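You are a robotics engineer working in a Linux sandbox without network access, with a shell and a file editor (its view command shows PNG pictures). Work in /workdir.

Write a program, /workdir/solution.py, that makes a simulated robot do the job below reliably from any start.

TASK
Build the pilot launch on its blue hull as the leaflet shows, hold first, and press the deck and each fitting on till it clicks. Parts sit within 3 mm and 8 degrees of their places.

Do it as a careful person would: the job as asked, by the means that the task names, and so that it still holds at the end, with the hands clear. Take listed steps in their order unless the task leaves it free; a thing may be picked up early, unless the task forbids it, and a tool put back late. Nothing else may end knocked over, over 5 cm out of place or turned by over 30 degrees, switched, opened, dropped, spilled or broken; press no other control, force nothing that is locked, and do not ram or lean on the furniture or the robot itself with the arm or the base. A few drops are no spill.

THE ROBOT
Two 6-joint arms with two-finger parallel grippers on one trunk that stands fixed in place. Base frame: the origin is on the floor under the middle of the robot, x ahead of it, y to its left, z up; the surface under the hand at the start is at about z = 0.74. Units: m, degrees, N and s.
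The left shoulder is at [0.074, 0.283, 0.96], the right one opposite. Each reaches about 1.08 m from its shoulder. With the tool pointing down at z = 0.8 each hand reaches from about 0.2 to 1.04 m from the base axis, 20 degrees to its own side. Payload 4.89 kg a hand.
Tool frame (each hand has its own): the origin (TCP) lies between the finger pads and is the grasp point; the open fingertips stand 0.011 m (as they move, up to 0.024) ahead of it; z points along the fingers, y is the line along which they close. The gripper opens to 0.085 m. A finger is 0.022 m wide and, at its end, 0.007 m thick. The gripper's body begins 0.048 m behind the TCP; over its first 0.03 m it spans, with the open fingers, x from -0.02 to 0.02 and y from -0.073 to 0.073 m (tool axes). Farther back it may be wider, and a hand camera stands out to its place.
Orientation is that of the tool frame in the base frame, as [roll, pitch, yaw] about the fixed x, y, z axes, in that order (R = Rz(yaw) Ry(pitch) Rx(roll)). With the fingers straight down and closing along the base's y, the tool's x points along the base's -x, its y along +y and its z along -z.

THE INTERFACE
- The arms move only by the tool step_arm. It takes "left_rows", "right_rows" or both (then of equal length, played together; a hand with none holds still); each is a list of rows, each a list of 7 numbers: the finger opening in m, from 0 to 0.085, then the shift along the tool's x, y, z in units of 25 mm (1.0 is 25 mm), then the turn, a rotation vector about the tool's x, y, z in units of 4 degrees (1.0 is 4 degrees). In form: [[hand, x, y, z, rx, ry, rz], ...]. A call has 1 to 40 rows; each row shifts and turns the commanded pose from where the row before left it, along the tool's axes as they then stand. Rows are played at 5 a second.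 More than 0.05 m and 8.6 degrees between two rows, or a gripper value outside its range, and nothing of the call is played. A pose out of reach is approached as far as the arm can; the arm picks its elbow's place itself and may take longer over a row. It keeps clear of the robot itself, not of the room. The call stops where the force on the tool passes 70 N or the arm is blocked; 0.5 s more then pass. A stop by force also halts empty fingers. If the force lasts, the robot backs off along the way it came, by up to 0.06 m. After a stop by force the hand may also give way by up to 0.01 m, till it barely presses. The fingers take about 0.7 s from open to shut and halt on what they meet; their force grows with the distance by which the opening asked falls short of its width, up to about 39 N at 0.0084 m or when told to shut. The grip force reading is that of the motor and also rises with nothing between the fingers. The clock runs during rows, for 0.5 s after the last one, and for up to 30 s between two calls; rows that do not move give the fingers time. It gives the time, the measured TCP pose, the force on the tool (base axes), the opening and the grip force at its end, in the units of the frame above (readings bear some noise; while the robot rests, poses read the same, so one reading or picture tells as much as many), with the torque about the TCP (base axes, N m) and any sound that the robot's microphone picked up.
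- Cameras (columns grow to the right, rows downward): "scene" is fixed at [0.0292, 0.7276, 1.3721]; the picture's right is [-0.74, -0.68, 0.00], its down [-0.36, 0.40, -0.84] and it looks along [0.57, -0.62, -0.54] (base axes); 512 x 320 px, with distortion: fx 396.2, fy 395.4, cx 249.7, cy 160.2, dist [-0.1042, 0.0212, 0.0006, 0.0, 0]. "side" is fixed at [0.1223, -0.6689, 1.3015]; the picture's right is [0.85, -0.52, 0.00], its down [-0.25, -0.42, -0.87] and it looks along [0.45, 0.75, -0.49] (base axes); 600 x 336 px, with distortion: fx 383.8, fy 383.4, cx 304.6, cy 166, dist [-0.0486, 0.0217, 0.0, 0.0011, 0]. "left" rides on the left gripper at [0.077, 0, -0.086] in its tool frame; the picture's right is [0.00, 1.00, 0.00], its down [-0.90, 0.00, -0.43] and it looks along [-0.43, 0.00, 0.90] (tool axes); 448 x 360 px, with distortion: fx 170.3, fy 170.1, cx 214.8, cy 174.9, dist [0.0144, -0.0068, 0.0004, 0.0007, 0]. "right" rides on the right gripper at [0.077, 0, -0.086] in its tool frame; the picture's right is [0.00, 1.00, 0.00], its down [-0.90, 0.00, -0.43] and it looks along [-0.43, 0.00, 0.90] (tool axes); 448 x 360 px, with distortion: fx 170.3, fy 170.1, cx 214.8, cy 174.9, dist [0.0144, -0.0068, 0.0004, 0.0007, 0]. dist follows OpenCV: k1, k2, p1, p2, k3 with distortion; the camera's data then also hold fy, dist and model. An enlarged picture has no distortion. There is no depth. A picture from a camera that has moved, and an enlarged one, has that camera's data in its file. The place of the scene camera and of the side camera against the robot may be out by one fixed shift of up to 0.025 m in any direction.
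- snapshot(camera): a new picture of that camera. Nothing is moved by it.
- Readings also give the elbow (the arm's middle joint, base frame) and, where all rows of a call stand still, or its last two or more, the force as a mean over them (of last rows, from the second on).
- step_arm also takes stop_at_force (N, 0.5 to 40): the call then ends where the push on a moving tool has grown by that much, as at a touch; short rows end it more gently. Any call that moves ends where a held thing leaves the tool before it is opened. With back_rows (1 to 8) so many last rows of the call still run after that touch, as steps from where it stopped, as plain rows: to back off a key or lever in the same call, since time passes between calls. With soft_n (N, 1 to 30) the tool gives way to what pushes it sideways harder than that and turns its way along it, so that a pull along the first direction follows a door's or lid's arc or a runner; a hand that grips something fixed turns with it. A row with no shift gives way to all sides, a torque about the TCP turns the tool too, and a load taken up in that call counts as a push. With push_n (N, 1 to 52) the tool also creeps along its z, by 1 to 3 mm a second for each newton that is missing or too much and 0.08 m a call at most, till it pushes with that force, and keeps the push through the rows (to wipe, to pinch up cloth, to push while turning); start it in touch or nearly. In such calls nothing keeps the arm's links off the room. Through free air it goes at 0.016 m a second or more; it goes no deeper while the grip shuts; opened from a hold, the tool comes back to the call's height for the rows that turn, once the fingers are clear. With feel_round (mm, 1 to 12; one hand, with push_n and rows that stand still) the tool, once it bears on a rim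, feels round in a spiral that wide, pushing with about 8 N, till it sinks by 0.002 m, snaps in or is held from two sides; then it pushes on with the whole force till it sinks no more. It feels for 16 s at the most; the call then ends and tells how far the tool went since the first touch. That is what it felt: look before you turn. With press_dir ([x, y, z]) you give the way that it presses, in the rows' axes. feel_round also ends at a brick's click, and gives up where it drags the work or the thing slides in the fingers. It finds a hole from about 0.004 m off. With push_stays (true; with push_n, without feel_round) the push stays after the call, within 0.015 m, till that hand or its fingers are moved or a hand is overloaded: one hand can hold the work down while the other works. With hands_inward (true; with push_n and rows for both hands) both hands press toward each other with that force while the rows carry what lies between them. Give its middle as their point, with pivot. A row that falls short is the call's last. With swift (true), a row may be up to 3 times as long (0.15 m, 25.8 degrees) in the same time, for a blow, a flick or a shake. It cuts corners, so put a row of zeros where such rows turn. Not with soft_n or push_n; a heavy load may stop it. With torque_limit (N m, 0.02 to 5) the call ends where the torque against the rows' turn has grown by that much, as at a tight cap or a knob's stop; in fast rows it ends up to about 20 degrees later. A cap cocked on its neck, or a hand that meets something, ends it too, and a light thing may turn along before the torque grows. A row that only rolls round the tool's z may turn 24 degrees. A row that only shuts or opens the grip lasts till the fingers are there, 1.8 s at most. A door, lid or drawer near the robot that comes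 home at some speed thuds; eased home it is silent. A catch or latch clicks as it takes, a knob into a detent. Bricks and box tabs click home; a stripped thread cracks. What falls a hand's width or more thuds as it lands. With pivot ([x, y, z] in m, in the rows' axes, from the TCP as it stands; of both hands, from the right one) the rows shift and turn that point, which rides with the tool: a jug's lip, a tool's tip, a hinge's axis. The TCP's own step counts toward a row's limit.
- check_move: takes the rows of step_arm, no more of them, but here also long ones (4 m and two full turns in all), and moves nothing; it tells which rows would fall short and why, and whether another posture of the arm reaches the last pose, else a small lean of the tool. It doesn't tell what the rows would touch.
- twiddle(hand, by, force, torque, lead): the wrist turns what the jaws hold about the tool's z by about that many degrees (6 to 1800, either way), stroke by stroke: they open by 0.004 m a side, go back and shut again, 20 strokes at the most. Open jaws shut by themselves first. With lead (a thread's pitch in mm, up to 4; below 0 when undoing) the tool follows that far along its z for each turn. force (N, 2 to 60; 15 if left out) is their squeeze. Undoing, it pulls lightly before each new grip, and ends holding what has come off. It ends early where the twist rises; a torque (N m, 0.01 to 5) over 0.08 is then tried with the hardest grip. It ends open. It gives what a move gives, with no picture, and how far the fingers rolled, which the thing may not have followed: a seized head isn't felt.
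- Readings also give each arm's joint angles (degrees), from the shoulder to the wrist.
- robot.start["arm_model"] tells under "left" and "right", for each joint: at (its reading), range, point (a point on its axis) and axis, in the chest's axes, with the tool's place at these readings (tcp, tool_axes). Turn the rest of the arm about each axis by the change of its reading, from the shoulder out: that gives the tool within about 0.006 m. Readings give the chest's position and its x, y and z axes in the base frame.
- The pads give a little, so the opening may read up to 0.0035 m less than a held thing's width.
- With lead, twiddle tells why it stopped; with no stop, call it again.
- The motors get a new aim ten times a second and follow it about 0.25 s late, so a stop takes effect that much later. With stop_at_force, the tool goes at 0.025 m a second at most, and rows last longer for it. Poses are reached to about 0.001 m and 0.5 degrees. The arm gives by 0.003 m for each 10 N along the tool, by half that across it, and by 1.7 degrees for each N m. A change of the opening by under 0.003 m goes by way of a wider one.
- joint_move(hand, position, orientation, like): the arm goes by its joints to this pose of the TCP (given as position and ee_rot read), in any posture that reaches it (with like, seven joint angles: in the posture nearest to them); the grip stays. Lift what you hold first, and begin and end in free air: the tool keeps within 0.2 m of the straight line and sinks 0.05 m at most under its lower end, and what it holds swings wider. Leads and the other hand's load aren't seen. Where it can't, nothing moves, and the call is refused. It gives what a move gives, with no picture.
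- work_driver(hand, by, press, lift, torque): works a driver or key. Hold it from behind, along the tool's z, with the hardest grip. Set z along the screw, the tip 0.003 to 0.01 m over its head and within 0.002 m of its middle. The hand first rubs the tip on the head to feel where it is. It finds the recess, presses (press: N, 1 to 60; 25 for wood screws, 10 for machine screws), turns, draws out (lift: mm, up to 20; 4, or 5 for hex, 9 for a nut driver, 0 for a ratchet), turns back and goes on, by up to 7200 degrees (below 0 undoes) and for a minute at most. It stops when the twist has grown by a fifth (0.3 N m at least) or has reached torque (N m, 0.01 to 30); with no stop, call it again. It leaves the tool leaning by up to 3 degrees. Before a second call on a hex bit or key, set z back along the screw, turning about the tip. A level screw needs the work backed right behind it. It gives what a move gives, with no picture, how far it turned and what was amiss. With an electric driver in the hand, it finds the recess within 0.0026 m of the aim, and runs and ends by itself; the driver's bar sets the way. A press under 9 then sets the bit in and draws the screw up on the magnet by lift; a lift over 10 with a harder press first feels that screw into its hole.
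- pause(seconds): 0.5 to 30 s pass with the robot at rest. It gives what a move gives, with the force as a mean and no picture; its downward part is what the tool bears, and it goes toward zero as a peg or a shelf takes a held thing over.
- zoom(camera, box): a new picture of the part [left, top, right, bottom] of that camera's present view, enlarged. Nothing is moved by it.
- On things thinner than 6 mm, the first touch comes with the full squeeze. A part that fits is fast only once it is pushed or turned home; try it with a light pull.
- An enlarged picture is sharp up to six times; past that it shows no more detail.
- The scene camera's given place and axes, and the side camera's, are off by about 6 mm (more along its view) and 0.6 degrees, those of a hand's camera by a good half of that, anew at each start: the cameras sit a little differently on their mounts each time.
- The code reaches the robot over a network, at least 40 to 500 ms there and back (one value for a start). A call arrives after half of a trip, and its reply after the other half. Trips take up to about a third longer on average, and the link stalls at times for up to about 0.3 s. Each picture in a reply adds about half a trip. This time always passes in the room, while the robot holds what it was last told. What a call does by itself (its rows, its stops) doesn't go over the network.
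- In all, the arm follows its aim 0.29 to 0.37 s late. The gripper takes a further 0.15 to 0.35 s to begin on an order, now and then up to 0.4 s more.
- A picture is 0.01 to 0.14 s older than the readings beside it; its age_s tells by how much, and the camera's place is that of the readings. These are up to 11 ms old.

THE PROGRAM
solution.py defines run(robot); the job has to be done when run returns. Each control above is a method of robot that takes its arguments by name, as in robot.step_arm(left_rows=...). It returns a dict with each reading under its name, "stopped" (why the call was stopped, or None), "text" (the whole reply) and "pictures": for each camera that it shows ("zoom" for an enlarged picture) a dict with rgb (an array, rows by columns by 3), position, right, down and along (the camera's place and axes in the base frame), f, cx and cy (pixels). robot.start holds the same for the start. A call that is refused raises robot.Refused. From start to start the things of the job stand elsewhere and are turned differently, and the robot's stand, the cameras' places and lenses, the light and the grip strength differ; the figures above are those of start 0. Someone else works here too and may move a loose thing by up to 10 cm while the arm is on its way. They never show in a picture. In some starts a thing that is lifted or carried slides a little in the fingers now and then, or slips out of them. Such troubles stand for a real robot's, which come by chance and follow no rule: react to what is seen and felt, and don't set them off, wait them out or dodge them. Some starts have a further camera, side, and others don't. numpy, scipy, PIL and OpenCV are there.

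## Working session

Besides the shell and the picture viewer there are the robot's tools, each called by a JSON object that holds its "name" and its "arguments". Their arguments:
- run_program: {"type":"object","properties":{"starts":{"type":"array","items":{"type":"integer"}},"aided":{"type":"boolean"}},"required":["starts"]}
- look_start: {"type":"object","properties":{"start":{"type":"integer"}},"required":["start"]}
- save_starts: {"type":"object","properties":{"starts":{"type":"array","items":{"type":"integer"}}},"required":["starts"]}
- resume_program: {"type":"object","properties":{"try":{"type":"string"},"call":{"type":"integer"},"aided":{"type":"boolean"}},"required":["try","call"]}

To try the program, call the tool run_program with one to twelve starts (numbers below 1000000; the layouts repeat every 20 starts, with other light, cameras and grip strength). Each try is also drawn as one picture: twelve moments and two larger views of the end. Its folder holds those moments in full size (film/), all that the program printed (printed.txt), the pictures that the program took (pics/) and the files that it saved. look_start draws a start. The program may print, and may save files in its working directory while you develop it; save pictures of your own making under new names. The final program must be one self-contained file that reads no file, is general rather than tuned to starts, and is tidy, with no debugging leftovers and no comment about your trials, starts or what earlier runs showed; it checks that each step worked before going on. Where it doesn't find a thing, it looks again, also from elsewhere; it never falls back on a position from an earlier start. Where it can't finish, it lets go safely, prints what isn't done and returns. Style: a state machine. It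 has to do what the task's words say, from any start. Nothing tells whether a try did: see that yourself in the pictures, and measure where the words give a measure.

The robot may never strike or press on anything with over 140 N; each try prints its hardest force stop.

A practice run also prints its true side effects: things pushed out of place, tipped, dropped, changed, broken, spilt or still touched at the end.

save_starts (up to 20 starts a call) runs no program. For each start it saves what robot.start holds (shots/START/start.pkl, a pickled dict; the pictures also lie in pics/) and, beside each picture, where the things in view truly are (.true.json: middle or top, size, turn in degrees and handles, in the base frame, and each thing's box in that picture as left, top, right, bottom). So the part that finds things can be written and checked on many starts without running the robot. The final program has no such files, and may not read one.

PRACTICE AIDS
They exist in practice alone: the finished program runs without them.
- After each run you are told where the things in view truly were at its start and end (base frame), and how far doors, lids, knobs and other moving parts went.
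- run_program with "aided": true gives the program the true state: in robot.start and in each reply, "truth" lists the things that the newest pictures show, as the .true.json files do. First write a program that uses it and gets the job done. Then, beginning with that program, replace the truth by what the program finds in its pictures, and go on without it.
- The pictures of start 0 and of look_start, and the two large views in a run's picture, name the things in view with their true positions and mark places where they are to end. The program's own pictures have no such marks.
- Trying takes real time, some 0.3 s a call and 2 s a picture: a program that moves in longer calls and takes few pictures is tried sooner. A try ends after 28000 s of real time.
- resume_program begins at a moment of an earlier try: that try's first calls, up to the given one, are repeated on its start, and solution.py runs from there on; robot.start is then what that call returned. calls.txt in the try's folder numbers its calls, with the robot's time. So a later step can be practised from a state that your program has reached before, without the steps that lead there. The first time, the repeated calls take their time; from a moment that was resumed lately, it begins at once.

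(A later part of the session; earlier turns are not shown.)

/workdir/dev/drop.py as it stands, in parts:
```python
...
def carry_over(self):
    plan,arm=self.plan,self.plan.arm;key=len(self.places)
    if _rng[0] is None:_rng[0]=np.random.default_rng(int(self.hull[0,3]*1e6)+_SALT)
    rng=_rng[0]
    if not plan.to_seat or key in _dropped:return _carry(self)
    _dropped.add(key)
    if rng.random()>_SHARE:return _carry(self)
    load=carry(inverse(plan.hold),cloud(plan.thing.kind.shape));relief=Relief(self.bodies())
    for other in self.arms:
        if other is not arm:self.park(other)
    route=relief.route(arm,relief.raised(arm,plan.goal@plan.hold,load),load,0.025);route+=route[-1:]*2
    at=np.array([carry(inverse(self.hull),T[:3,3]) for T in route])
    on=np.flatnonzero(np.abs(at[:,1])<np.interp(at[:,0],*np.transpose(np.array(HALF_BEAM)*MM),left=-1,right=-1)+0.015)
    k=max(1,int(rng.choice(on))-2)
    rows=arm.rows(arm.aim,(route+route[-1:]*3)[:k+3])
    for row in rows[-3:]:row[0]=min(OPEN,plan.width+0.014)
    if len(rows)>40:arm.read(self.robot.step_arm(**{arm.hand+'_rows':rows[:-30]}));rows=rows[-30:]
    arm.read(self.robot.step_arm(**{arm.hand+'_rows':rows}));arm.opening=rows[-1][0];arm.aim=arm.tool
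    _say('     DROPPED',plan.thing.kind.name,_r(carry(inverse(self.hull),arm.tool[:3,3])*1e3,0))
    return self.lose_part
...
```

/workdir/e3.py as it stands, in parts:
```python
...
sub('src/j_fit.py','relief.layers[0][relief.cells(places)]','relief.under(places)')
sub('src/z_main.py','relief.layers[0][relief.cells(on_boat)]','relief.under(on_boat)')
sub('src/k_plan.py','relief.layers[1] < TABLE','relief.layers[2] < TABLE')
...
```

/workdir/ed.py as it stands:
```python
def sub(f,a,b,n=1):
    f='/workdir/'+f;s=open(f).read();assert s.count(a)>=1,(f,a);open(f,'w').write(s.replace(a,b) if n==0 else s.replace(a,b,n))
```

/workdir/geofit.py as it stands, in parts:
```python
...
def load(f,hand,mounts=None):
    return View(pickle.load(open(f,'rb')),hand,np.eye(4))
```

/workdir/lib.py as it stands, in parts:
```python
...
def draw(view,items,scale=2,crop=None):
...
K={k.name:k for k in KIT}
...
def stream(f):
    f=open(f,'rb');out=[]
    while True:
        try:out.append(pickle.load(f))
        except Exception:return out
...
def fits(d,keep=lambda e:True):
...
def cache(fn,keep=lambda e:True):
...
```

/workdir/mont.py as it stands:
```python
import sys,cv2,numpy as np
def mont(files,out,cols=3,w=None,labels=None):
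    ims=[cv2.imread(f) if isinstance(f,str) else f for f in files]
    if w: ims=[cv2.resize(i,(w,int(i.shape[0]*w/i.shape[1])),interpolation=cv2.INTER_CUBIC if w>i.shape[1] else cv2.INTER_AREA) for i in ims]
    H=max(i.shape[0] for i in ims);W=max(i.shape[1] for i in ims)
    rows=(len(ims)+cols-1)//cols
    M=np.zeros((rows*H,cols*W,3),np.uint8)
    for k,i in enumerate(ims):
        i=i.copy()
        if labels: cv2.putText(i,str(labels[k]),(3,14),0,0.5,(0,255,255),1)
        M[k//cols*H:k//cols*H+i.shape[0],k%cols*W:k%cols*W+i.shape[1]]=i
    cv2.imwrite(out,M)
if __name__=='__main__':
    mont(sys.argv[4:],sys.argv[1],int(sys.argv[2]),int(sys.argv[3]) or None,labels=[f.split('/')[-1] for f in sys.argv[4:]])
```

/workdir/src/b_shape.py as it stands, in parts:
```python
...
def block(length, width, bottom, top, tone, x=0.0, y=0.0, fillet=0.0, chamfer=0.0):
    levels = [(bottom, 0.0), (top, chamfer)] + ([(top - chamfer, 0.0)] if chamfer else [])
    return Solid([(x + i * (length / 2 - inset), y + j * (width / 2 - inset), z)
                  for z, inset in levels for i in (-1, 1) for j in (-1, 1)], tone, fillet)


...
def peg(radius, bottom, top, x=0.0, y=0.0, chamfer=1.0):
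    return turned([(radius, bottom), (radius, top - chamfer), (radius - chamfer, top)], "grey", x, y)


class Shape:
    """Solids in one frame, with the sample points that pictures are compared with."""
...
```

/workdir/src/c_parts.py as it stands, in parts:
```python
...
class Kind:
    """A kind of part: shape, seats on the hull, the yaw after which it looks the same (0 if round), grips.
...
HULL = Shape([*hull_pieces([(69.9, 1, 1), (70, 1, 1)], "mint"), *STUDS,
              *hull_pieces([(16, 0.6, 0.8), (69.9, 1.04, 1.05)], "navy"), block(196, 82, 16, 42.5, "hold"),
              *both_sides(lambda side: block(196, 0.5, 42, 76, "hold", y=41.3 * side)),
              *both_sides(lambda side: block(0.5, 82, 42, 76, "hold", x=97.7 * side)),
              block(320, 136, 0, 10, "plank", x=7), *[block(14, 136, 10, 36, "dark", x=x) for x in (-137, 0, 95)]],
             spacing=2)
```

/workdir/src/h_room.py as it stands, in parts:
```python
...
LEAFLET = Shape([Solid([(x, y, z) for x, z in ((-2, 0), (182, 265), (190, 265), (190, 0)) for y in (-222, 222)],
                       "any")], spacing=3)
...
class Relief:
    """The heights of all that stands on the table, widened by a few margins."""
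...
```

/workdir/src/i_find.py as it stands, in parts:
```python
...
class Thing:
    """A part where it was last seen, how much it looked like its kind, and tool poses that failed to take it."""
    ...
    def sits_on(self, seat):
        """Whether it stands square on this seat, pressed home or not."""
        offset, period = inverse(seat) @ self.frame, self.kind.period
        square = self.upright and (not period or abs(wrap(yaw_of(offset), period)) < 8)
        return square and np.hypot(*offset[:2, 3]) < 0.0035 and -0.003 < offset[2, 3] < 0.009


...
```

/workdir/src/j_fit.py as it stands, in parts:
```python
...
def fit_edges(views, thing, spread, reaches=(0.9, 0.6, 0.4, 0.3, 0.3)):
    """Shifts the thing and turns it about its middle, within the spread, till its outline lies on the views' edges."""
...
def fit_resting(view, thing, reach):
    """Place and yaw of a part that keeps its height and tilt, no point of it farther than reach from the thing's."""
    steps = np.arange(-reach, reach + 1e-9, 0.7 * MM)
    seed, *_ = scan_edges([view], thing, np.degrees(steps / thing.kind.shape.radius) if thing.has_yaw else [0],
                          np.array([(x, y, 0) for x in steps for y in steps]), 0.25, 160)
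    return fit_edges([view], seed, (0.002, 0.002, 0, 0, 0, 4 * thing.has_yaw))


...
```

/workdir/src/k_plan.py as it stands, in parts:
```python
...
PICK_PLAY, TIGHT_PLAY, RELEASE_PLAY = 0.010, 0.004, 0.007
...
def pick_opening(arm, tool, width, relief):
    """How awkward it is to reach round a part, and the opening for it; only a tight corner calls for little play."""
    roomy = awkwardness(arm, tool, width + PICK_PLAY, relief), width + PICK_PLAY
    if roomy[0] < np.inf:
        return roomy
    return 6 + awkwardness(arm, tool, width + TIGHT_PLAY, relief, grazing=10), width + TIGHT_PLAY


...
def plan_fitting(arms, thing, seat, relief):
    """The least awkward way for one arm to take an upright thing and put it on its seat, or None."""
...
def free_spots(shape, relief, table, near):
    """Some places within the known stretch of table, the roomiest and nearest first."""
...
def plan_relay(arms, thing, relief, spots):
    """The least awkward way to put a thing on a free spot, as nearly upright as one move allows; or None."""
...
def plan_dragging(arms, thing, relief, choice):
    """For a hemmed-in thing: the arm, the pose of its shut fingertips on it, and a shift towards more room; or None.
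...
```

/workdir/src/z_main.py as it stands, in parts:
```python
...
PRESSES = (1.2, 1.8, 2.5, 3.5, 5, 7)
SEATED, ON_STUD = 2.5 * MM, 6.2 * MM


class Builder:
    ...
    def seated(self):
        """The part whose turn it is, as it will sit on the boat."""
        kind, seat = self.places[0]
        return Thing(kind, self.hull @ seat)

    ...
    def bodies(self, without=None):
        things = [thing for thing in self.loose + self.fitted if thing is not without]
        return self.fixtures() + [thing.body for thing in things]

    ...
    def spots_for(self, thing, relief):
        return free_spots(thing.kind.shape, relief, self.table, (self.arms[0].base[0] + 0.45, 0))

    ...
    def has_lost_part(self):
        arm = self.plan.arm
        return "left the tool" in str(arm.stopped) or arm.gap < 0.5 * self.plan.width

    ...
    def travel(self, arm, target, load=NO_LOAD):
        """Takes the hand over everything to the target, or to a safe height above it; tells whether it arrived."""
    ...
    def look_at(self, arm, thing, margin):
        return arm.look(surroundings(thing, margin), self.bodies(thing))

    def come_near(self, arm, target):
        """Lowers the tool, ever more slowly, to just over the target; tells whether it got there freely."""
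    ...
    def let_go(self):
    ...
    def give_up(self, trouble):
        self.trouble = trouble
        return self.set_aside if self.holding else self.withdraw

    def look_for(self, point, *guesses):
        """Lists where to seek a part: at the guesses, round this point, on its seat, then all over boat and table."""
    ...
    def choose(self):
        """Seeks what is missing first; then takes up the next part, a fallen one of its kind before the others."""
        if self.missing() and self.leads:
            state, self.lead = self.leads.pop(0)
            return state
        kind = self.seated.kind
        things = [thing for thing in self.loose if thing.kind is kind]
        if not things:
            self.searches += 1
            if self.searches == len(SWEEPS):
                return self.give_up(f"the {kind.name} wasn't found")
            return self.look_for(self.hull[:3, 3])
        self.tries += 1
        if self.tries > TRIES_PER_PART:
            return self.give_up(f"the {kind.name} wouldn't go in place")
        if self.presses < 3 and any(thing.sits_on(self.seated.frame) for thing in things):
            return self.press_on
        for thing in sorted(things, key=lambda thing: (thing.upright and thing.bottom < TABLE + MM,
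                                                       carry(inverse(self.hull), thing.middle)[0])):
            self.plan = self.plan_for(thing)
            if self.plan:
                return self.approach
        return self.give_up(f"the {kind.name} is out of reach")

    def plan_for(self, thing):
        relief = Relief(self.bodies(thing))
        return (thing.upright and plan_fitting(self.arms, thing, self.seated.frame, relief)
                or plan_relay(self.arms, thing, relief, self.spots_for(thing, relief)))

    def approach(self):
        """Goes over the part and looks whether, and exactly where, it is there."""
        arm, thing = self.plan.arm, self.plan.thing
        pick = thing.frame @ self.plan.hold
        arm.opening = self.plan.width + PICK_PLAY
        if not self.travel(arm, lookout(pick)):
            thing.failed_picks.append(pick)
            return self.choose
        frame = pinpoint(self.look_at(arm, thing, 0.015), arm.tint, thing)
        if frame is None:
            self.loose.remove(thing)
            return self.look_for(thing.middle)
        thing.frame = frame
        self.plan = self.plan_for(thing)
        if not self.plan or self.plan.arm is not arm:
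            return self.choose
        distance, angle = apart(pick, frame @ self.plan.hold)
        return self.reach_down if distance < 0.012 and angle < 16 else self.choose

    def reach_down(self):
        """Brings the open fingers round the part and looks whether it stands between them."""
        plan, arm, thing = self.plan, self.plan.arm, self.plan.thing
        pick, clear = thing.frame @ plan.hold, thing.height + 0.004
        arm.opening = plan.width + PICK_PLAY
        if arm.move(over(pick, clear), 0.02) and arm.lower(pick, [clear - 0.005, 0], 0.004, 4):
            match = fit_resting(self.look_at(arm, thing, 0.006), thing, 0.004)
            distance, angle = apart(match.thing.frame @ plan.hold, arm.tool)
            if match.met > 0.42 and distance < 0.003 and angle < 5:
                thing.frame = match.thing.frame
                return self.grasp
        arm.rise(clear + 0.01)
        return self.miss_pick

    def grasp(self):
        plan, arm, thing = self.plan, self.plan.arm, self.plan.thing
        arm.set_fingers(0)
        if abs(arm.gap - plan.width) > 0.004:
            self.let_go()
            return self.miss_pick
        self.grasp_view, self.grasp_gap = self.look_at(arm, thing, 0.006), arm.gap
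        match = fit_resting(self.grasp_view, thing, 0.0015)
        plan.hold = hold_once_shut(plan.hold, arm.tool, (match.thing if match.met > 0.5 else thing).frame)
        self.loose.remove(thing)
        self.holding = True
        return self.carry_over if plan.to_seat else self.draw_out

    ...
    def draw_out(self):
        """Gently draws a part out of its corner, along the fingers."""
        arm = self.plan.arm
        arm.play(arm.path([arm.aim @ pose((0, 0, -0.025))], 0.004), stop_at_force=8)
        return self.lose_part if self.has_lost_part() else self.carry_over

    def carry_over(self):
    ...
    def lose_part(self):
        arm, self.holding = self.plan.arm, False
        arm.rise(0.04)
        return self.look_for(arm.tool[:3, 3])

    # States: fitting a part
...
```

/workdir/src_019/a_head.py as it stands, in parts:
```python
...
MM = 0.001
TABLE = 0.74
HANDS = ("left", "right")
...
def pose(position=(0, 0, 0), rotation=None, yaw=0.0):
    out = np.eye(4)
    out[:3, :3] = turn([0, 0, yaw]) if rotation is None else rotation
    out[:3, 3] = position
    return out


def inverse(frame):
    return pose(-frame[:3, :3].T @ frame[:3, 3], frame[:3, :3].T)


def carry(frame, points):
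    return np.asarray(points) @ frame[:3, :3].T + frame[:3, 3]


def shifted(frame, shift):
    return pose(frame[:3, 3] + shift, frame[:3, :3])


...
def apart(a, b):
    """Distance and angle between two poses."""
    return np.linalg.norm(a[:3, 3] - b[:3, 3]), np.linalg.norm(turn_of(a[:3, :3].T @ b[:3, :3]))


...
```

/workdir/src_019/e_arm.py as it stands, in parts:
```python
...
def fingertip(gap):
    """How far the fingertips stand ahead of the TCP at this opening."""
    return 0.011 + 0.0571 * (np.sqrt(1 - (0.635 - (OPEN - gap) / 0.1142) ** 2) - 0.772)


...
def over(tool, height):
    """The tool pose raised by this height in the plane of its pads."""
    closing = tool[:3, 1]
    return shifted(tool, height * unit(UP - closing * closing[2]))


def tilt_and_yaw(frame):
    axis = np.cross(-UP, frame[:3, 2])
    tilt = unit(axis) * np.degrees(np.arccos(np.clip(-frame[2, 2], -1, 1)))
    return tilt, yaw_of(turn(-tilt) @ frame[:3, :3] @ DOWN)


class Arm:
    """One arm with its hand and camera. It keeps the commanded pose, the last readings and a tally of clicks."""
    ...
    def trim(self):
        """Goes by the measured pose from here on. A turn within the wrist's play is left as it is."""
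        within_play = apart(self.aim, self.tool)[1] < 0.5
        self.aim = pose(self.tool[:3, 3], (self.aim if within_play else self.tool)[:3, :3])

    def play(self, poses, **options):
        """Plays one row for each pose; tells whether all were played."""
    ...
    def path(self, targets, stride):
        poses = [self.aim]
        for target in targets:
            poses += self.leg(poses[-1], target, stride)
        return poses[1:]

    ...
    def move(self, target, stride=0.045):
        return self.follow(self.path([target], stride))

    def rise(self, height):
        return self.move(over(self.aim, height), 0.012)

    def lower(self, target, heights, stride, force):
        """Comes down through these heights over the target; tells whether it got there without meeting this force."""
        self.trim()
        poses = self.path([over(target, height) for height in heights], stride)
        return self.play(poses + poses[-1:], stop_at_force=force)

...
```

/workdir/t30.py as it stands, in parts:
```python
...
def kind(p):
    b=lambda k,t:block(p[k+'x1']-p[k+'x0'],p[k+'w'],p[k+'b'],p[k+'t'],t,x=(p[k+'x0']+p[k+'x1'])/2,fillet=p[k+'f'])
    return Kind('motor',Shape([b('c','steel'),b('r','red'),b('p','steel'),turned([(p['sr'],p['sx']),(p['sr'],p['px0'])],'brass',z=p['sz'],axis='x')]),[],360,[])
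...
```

```bash
cd /workdir; cat > e4.py <<'E'
from ed import sub
f='src/z_main.py'
sub(f,'''SEATED, ON_STUD = 2.5 * MM, 6.2 * MM
''','''SEATED, ON_STUD, EMPTY_GAP = 2.5 * MM, 6.2 * MM, 3 * MM
''')
sub(f,'arm.gap < 0.5 * self.plan.width','arm.gap < EMPTY_GAP')
sub(f,'''        for thing in sorted(things, key=lambda thing: (thing.upright and thing.bottom < TABLE + MM,
                                                       carry(inverse(self.hull), thing.middle)[0])):
            self.plan = self.plan_for(thing)
            if self.plan:
                return self.approach
        return self.give_up(f"the {kind.name} is out of reach")

    def plan_for(self, thing):
        relief = Relief(self.bodies(thing))
        return (thing.upright and plan_fitting(self.arms, thing, self.seated.frame, relief)
                or plan_relay(self.arms, thing, relief, self.spots_for(thing, relief)))
''','''        self.lead = min(things, key=lambda thing: (thing.upright and thing.bottom < TABLE + MM,
                                                   carry(inverse(self.hull), thing.middle)[0]))
        return self.approach if self.make_plan(self.lead) else self.drag

    def make_plan(self, thing):
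        """Plans to take the thing to its seat or else to a free spot, and sets the opening for it."""
        relief = Relief(self.bodies(thing))
        plan = self.plan = (thing.upright and plan_fitting(self.arms, thing, self.seated.frame, relief)
                            or plan_relay(self.arms, thing, relief, self.spots_for(thing, relief)))
        if plan:
            _, plan.arm.opening = pick_opening(plan.arm, thing.frame @ plan.hold, plan.width, relief)
        return plan

    def drag(self):
        """Draws a part that the fingers can't get round a little way off under the fingertips, and looks again."""
        thing = self.lead
        dragging = plan_dragging(self.arms, thing, Relief(self.bodies(thing)), self.tries - 1)
        if dragging:
            arm, tool, shift = dragging
            arm.opening = 0
            if self.travel(arm, tool) and self.come_near(arm, tool) and not arm.lower(tool, [-0.006], 0.0005, 1.5):
                arm.play(arm.path([shifted(arm.aim, shift)], 0.0015), push_n=2.5)
                arm.trim()
            arm.rise(0.03)
        self.loose.remove(thing)
        return self.look_for(thing.middle, thing)
''')
sub(f,'''        pick = thing.frame @ self.plan.hold
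        arm.opening = self.plan.width + PICK_PLAY
''','''        pick = thing.frame @ self.plan.hold
''')
sub(f,'''        self.plan = self.plan_for(thing)
        if not self.plan or self.plan.arm is not arm:
''','''        if not self.make_plan(thing) or self.plan.arm is not arm:
''')
sub(f,'''        arm.opening = plan.width + PICK_PLAY
        if arm.move(over(pick, clear), 0.02) and arm.lower(pick, [clear - 0.005, 0], 0.004, 4):
            match = fit_resting(self.look_at(arm, thing, 0.006), thing, 0.004)
            distance, angle = apart(match.thing.frame @ plan.hold, arm.tool)
            if match.met > 0.42 and distance < 0.003 and angle < 5:
                thing.frame = match.thing.frame
                return self.grasp
''','''        if arm.move(over(pick, clear + 0.004), 0.02) and all(arm.lower(pick, [h], 0.004, 4) for h in (clear, 0)):
            match = fit_resting(self.look_at(arm, thing, 0.006), thing, 0.004)
            pick = match.thing.frame @ plan.hold
            distance, angle = apart(pick, arm.tool)
            if match.met > 0.42 and distance < 0.005 and angle < 5:
                thing.frame = match.thing.frame
                if distance > 0.002:
                    arm.lower(pose(pick[:3, 3], arm.aim[:3, :3]), [0], 0.001, 4)
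                return self.grasp
''')
sub(f,'''        if abs(arm.gap - plan.width) > 0.004:
''','''        if not (plan.width - 0.004 if plan.to_seat else plan.width / 2) < arm.gap < plan.width + 0.004:
''')
sub(f,'''        """Gently draws a part out of its corner, along the fingers."""
        arm = self.plan.arm
        arm.play(arm.path([arm.aim @ pose((0, 0, -0.025))], 0.004), stop_at_force=8)
        return self.lose_part if self.has_lost_part() else self.carry_over
''','''        """Gently draws a part out of its corner, along the fingers; one that sticks is let go."""
        arm, thing = self.plan.arm, self.plan.thing
        free = arm.play(arm.path([arm.aim @ pose((0, 0, -0.025))], 0.004), stop_at_force=8)
        if self.has_lost_part():
            return self.lose_part
        if free:
            return self.carry_over
        self.let_go()
        thing.failed_picks.append(thing.frame @ self.plan.hold)
        return self.look_for(thing.middle, thing)
''')
sub(f,'''        arm, self.holding = self.plan.arm, False
        arm.rise(0.04)
        return self.look_for(arm.tool[:3, 3])
''','''        """Makes sure that the fingers are empty before the search begins."""
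        arm = self.plan.arm
        arm.rise(0.04)
        self.holding = arm.gap > EMPTY_GAP
        return self.set_aside if self.holding else self.look_for(arm.tool[:3, 3])
''')
E
python3 e4.py; grep -n "DROPPED" -B1 -A3 runs/019_start2/events.txt | head -30 | cut -c1-200; grep -h "left the tool" -A2 runs/018_*/events.txt | cut -c1-220 | head -40
```

```text
40-     #89 l 14 {} [692.3 18.1 863.9] F [0.4 0.2 0.3] gap 48.1
41:     DROPPED trim weight [-23 32 124]
42-100s #89 lose_part 
43-     #90 l 6 {} [692.7 17.6 903.4] F [-0.1 0.1 0.3] gap 48.1
44-101s #90 choose 
--
105-     #138 l 24 {} [713.8 58.5 864.8] F [0.1 0.5 0.9] gap 0.0 heard: thud stopped in row 18 (left hand): the held thing left the tool; the commanded pose is now the
106:     DROPPED battery [-63 54 125]
107-205s #138 lose_part 
108-     #139 l 6 {} [714.1 58.4 905.7] F [-0.1 0.1 -0.1] gap 44.2
109-207s #139 choose 
--
237-     #290 l 17 {} [510.0 216.6 805.3] F [0.3 1.0 0.4] gap 0.1 stopped in row 8 (left hand): the held thing left the tool; the commanded pose is now the 
238:     DROPPED motor [-222 -150 66]
239-604s #290 lose_part 
240-     #291 l 6 {} [508.1 217.3 843.5] F [-0.2 -0.1 0.4] gap 38.2
241-606s #291 choose 
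--
303-     #340 l 23 {} [661.4 71.2 866.7] F [0.2 -0.2 0.1] gap 27.5
304:     DROPPED servo [-76 2 127]
305-718s #340 lose_part 
306-     #341 l 6 {} [660.0 71.3 907.0] F [-0.3 0.1 0.1] gap 27.5
307-719s #341 choose 
--
331-     #362 l 9 {} [603.6 68.7 866.5] F [-0.4 0.9 -0.1] gap 53.9
332:     DROPPED deck [-74 -56 127]
333-768s #362 lose_part 
334-     #363 l 6 {} [602.6 70.1 908.0] F [-0.2 0.0 0.2] gap 53.9
335-770s #363 choose 
--
     #116 l 7 {'stop_at_force': 8} [713.8 158.2 789.9] F [-0.4 0.3 1.0] gap 0.0 stopped in row 7 (left hand): the held thing left the tool; the commanded pose is now the 
149s #116 lose_part 
     #117 l 6 {} [713.7 158.2 829.8] F [0.0 -0.0 0.0] gap 0.0
--
     #89 l 30 {} [759.9 68.3 861.1] F [0.2 -0.2 0.0] gap 0.0 stopped in row 30 (left hand): the held thing left the tool; the commanded pose is now the
152s #89 lose_part 
     #90 l 6 {} [759.9 68.6 901.8] F [0.0 -0.2 -0.0] gap 0.0
--
     #250 l 21 {} [713.5 261.9 862.9] F [0.3 -0.3 -0.3] gap 0.1 stopped in row 18 (left hand): the held thing left the tool; the commanded pose is now the
469s #250 lose_part 
     #251 l 6 {} [713.6 263.3 902.8] F [0.2 0.6 -0.1] gap 0.1
```

```bash
cd /workdir; sed -i 's/arm.opening=rows\[-1\]\[0\];arm.aim=arm.tool/arm.opening=0;arm.aim=arm.tool/' dev/drop.py; cat > t37.py <<'E'
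# plans for every part that was located after a drop
from lib import *
import time
class R:pass
def world(d,n):
    r=R();r.start=pickle.load(open(d+'/log.pkl','rb'))[2];arms=[Arm(r,h) for h in HANDS]
    S=[s for s in stream(d+'/states.pkl') if s['state']=='choose' and s['n']>=n][0]
    loose=[Thing(K[k],f) for k,f,_ in S['loose']];thing=loose.pop();fitted=[Thing(K[k],f) for k,f in S['fitted']]
    relief=Relief([(HULL,S['hull']),(LEAFLET,S['leaflet'])]+[x.body for x in loose+fitted])
    seats=[S['hull']@pose(np.array(s)*MM) for s in sorted(thing.kind.seats)]
    seat=[s for s in seats if not any(f.kind is thing.kind and f.sits_on(s) for f in fitted)][0]
    return arms,S,thing,relief,seat
if __name__=='__main__':
  for d in sys.argv[1:]:
    for e in stream(d+'/fits.pkl'):
        if e['fn']!='locate' or not e['out']:continue
        t=Thing(K[e['kind']],e['out'][0])
        if t.upright and t.bottom<TABLE+MM:continue
        n=e['views'][-1]['n'];arms,S,thing,relief,seat=world(d,n)
        if thing.kind is not t.kind:continue
        t0=time.time();spots=free_spots(thing.kind.shape,relief,S['table'],(arms[0].base[0]+.45,0))
        p=thing.upright and plan_fitting(arms,thing,seat,relief) or plan_relay(arms,thing,relief,spots)
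        if p:
            T=thing.frame@p.hold;c,o=pick_opening(p.arm,T,p.width,relief)
            s='%s cost %.1f room %.1f play %.0f w %.0f lean %.0f tip %.1f'%('FIT' if p.to_seat else 'relay',p.cost,c,(o-p.width)*1e3,p.width*1e3,np.linalg.norm(tilt_and_yaw(T)[0]),(carry(T,(0,0,fingertip(p.width)))[2]-thing.bottom)*1e3)
        else:
            g=plan_dragging(arms,thing,relief,0);s='DRAG '+('none' if not g else str((g[2]@S['hull'][:3,:3]*1e3).round())+' lean %.0f'%np.linalg.norm(tilt_and_yaw(g[1])[0]))
        print(d[5:],n,thing.kind.name,(carry(inverse(S['hull']),thing.middle)*1e3).round(),thing.frame[2,:3].round(1),s,'%.0fs'%(time.time()-t0),flush=True)
E
sleep 420; cat o0.txt o1.txt | wc -l; python3 -c "
import pickle;print(len(pickle.load(open('cache_locate.pkl','rb'))))"
```

```text
127
204
```

```bash
cd /workdir; sleep 400; cat o0.txt o1.txt | wc -l; cat o0.txt o1.txt | sort -k1,1 -k2,2n | awk '($5!=$7) || ($7==0 && $11>0.72) || ($7==1 && ($9<0.55||$11<1.1)) || ($7==1 && $NF+0>12 && $NF !~ /s/)' | cut -c1-150
```

```text
204
018_start26 97 trim_weight old 0 new 1 met 0.66 worth 0.92 tone 0.84 [757.  78. 791.] [0. 0. 1.] 8s 
018_start26 142 trim_weight old 0 new 0 met 0.20 worth 0.83 tone 0.69 [805. 638. 748.] [0. 0. 1.] 7s 
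018_start26 150 trim_weight old 0 new 0 met 0.18 worth 0.85 tone 0.81 [816. 641. 748.] [-0.  0.  1.] 7s 
018_start26 168 trim_weight old 0 new 0 met 0.38 worth 0.79 tone 0.57 [731. 198. 808.] [-0.85 -0.12  0.52] 8s 
018_start26 177 trim_weight old 1 new 1 met 0.74 worth 1.00 tone 0.84 [757.  78. 791.] [-0.  0.  1.] 8s 176
018_start28 96 trim_weight old 1 new 1 met 0.72 worth 1.59 tone 0.64 [813. 392. 748.] [-0. -0.  1.] 7s 180
019_start13 98 trim_weight old 0 new 0 met 0.37 worth 0.77 tone 0.65 [ 802. -112.  790.] [-0.79  0.08  0.61] 8s 
019_start13 106 trim_weight old 0 new 0 met 0.29 worth 0.76 tone 0.63 [801. -90. 791.] [-0.72  0.07  0.69] 8s 
019_start13 114 trim_weight old 0 new 0 met 0.28 worth 0.74 tone 0.62 [803. -46. 790.] [-0.73  0.22  0.65] 7s 
019_start13 123 trim_weight old 0 new 0 met 0.64 worth 0.79 tone 0.52 [ 762. -151.  793.] [-0.97  0.1   0.22] 6s 
019_start13 132 trim_weight old 1 new 1 met 0.66 worth 0.93 tone 0.86 [748.  -9. 790.] [ 0. -0.  1.] 8s 0
019_start13 184 battery old 1 new 1 met 0.96 worth 2.03 tone 0.81 [759. -84. 786.] [0. 0. 1.] 9s 172
019_start13 1102 roof old 0 new 0 met 0.43 worth 1.18 tone 0.90 [507. -96. 748.] [ 0.  0. -1.] 13s 
019_start13 1172 roof old 1 new 1 met 0.54 worth 1.36 tone 0.68 [575.  -3. 764.] [-0.  1.  0.] 15s 0
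019_start13 1196 roof old 0 new 0 met 0.44 worth 1.65 tone 0.90 [574.  -2. 748.] [-0. -0.  1.] 15s 
019_start13 1210 roof old 1 new 1 met 0.46 worth 1.68 tone 0.90 [574.  -1. 748.] [0. 0. 1.] 15s 0
019_start13 1272 radar_dome old 0 new 0 met 0.77 worth 0.80 tone 0.08 [750. -24. 823.] [ 0.41  0.   -0.91] 3s 
019_start13 1382 radar_dome old 0 new 0 met 0.33 worth 0.95 tone 0.49 [605. 420. 749.] [0. 0. 1.] 3s 
019_start2 146 battery old 0 new 1 met 0.48 worth 1.57 tone 0.83 [760. 149. 750.] [-0. -0.  1.] 8s 
019_start2 154 battery old 0 new 1 met 0.53 worth 1.56 tone 0.78 [760. 149. 750.] [-0. -0.  1.] 9s 
019_start2 172 battery old 0 new 0 met 0.66 worth 0.73 tone 0.31 [664.  25. 771.] [-0.   -0.44 -0.9 ] 5s 
019_start2 190 battery old 0 new 0 met 0.73 worth 0.87 tone 0.29 [761. 150. 749.] [-0.05  0.24  0.97] 8s 
019_start2 203 battery old 0 new 1 met 0.45 worth 1.51 tone 0.80 [760. 149. 750.] [0. 0. 1.] 9s 
019_start2 251 battery old 0 new 1 met 0.48 worth 1.53 tone 0.78 [760. 149. 750.] [ 0. -0.  1.] 9s 
019_start2 259 battery old 0 new 0 met 0.19 worth 0.83 tone 0.62 [715. 594. 758.] [0.02 0.53 0.85] 7s 
019_start2 298 motor old 1 new 1 met 0.46 worth 1.34 tone 0.79 [456. 293. 750.] [0. 0. 1.] 12s 0
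019_start2 476 bollard old 1 new 1 met 0.54 worth 1.58 tone 0.78 [478.  65. 750.] [0. 0. 1.] 3s 0
019_start2 753 towing_post old 1 new 1 met 0.54 worth 1.61 tone 0.79 [478.  34. 753.] [0. 0. 1.] 3s 0
019_start2 1189 roof old 1 new 1 met 0.48 worth 1.63 tone 0.90 [ 610. -224.  748.] [-0. -0.  1.] 16s 0
019_start2 1212 roof old 0 new 0 met 0.33 worth 1.51 tone 0.90 [479.  46. 748.] [-0.  0.  1.] 16s 
019_start2 1225 roof old 0 new 0 met 0.32 worth 1.52 tone 0.91 [479.  46. 748.] [0. 0. 1.] 15s 
019_start2 1233 roof old 0 new 0 met 0.34 worth 1.51 tone 0.89 [479.  47. 748.] [ 0. -0.  1.] 16s 
019_start2 1241 roof old 0 new 0 met 0.33 worth 1.55 tone 0.92 [479.  47. 748.] [0. 0. 1.] 15s 
019_start2 1264 roof old 0 new 0 met 0.33 worth 1.57 tone 0.93 [479.  47. 748.] [-0. -0.  1.] 16s 
019_start2 1273 roof old 0 new 0 met 0.44 worth 1.49 tone 0.92 [479.  46. 748.] [0. 0. 1.] 13s 
019_start2 1322 roof old 0 new 0 met 0.53 worth 0.95 tone 0.33 [519.  33. 766.] [-0.85 -0.03 -0.53] 12s 
019_start5 119 battery old 1 new 1 met 0.86 worth 1.69 tone 0.64 [765. 124. 792.] [-0. -0.  1.] 9s 180
019_start5 170 motor old 1 new 1 met 0.66 worth 1.06 tone 0.69 [753. 137. 792.] [ 0. -0.  1.] 15s 0
019_start5 270 deck old 0 new 0 met 0.39 worth 0.81 tone 0.78 [536. 170. 758.] [ 0.  0. -1.] 17s 
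019_start5 294 deck old 0 new 0 met 0.28 worth 0.76 tone 0.45 [583. 180. 803.] [-0.01 -1.   -0.03] 17s 
019_start5 316 deck old 0 new 0 met 0.27 worth 0.91 tone 0.83 [543. 188. 760.] [-0.06  0.14 -0.99] 18s 
019_start5 353 deck old 0 new 0 met 0.41 worth 1.00 tone 0.83 [537. 169. 758.] [-0.  0. -1.] 19s 
019_start9 106 trim_weight old 0 new 1 met 0.62 worth 0.89 tone 0.68 [684. -71. 787.] [-0.74 -0.01  0.68] 8s 
019_start9 122 trim_weight old 0 new 1 met 0.71 worth 1.00 tone 0.63 [684. -71. 787.] [-0.75  0.01  0.67] 9s 
019_start9 130 trim_weight old 0 new 0 met 0.35 worth 0.73 tone 0.75 [669.   4. 791.] [-0.99  0.    0.14] 7s 
019_start9 159 trim_weight old 0 new 0 met 0.45 worth 0.76 tone 0.57 [675.  63. 799.] [-0.88 -0.    0.47] 8s 
019_start9 194 trim_weight old 0 new 0 met 0.13 worth 0.87 tone 0.79 [767. 492. 748.] [-0.  0.  1.] 7s 
019_start9 202 trim_weight old 0 new 0 met 0.20 worth 0.81 tone 0.83 [766. 491. 750.] [-0.13 -0.25  0.96] 7s 
019_start9 229 battery old 1 new 1 met 0.82 worth 1.62 tone 0.66 [706.   4. 792.] [-0.  0. -1.] 9s 180
019_start9 251 battery old 1 new 1 met 0.83 worth 1.59 tone 0.65 [706.   4. 791.] [ 0.  0. -1.] 9s 180
019_start9 314 motor old 1 new 1 met 0.59 worth 0.96 tone 0.71 [709.  29. 786.] [-0.  0.  1.] 15s 0
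019_start9 422 deck old 1 new 1 met 0.48 worth 1.05 tone 0.80 [678.   9. 831.] [0. 0. 1.] 20s 0
019_start9 626 bollard old 1 new 1 met 0.47 worth 1.52 tone 0.76 [527.   5. 750.] [0. 0. 1.] 3s 0
019_start9 756 towing_post old 1 new 1 met 0.50 worth 1.20 tone 0.58 [737. 119. 820.] [ 1.   -0.   -0.01] 4s 0
019_start9 779 towing_post old 1 new 1 met 0.46 worth 1.47 tone 0.73 [529.   8. 750.] [ 1.  0. -0.] 4s 0
019_start9 951 cabin old 1 new 1 met 0.47 worth 1.09 tone 0.92 [709. -39. 840.] [ 0. -0.  1.] 17s 0
019_start9 1132 roof old 1 new 1 met 0.51 worth 1.26 tone 0.92 [709. -59. 882.] [0. 0. 1.] 21s 0
```

```bash
cd /workdir; cat > t38.py <<'E'
from lib import *
E=cache('locate',lambda e:e['kind']=='roof' and (e['run'],e['views'][0]['n']) in {('019_start2',1189),('019_start2',1212),('019_start13',1196),('019_start13',1210)})
P=cache('pinpoint',lambda e:e['kind']=='roof' and e['out'] and e['out'][0][2,2]>.99 and e['out'][0][2,3]<.742)[::2]
k=K['roof'];F=[]
for e in E:
    f=e['out'][0] if e['out'] else e['frame'];F.append(fit_resting(e['view'],Thing(k,f),.004).thing.frame)
ims=[draw(v,[(k.shape,fit_edges(e['views'],Thing(k,f),(.002,.002,0,0,0,4)).thing.frame)],3,620) for e,f in list(zip(E,F))[::2] for v in e['views'][:3]]
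mont(ims,'pics/m.png',3)
def make(p):return Shape([block(p['l'],p['w'],p['b'],p['h'],'white',fillet=p['f']),peg(p['r1'],p['h'],p['t'],x=-14),peg(p['r2'],p['h'],p['t'],x=14),block(p['vl'],p['vw'],p['vb'],p['vt'],'dark',x=p['l']/2+p['vl']/2)],creases=p['c']>0)
def score(p):
    kk=Kind('r',make(p),[],360,[]);a=[fit_edges(e['views'],Thing(kk,f),(.002,.002,0,0,0,4)).met for e,f in zip(E,F)];b=[fit_edges([e['view']],Thing(kk,e['out'][0]),(.002,.002,0,0,0,4)).met for e in P]
    return np.mean(a)+np.mean(b),np.round(a,2),np.mean(b)
p=dict(l=56,w=50,b=0,h=10,f=1.5,r1=3,r2=4.5,t=17,vl=5,vw=44,vb=7,vt=9,c=1);best=score(p);print(best)
for rnd in range(2):
  for key,step in dict(f=.5,l=.5,w=.5,h=.5,t=.5,r1=.15,r2=.15,vl=.5,vw=1,vb=.5,vt=.5).items():
    for sgn in(1,-1):
        while True:
            q=dict(p);q[key]+=sgn*step
            if q['vt']<=q['vb'] or q['f']<0:break
            s=score(q)
            if s[0]>best[0]+.003:p,best=q,s
            else:break
  print(p,best,flush=True)
E
python3 t38.py
```

```text
(np.float64(1.0539517232034414), array([0.36, 0.46, 0.48, 0.33]), np.float64(0.6475866764129559))
{'l': 55.0, 'w': 50, 'b': 0, 'h': 10.5, 'f': 4.0, 'r1': 3, 'r2': 4.5, 't': 16.5, 'vl': 5, 'vw': 44, 'vb': 6.5, 'vt': 8.5, 'c': 1} (np.float64(1.2723036458204455), array([0.51, 0.58, 0.63, 0.5 ]), np.float64(0.7150081906200622))
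{'l': 55.0, 'w': 50.5, 'b': 0, 'h': 10.5, 'f': 4.5, 'r1': 3, 'r2': 4.5, 't': 16.5, 'vl': 5, 'vw': 44, 'vb': 6.5, 'vt': 8.5, 'c': 1} (np.float64(1.2958670016059348), array([0.53, 0.57, 0.61, 0.54]), np.float64(0.7325019519977167))
```

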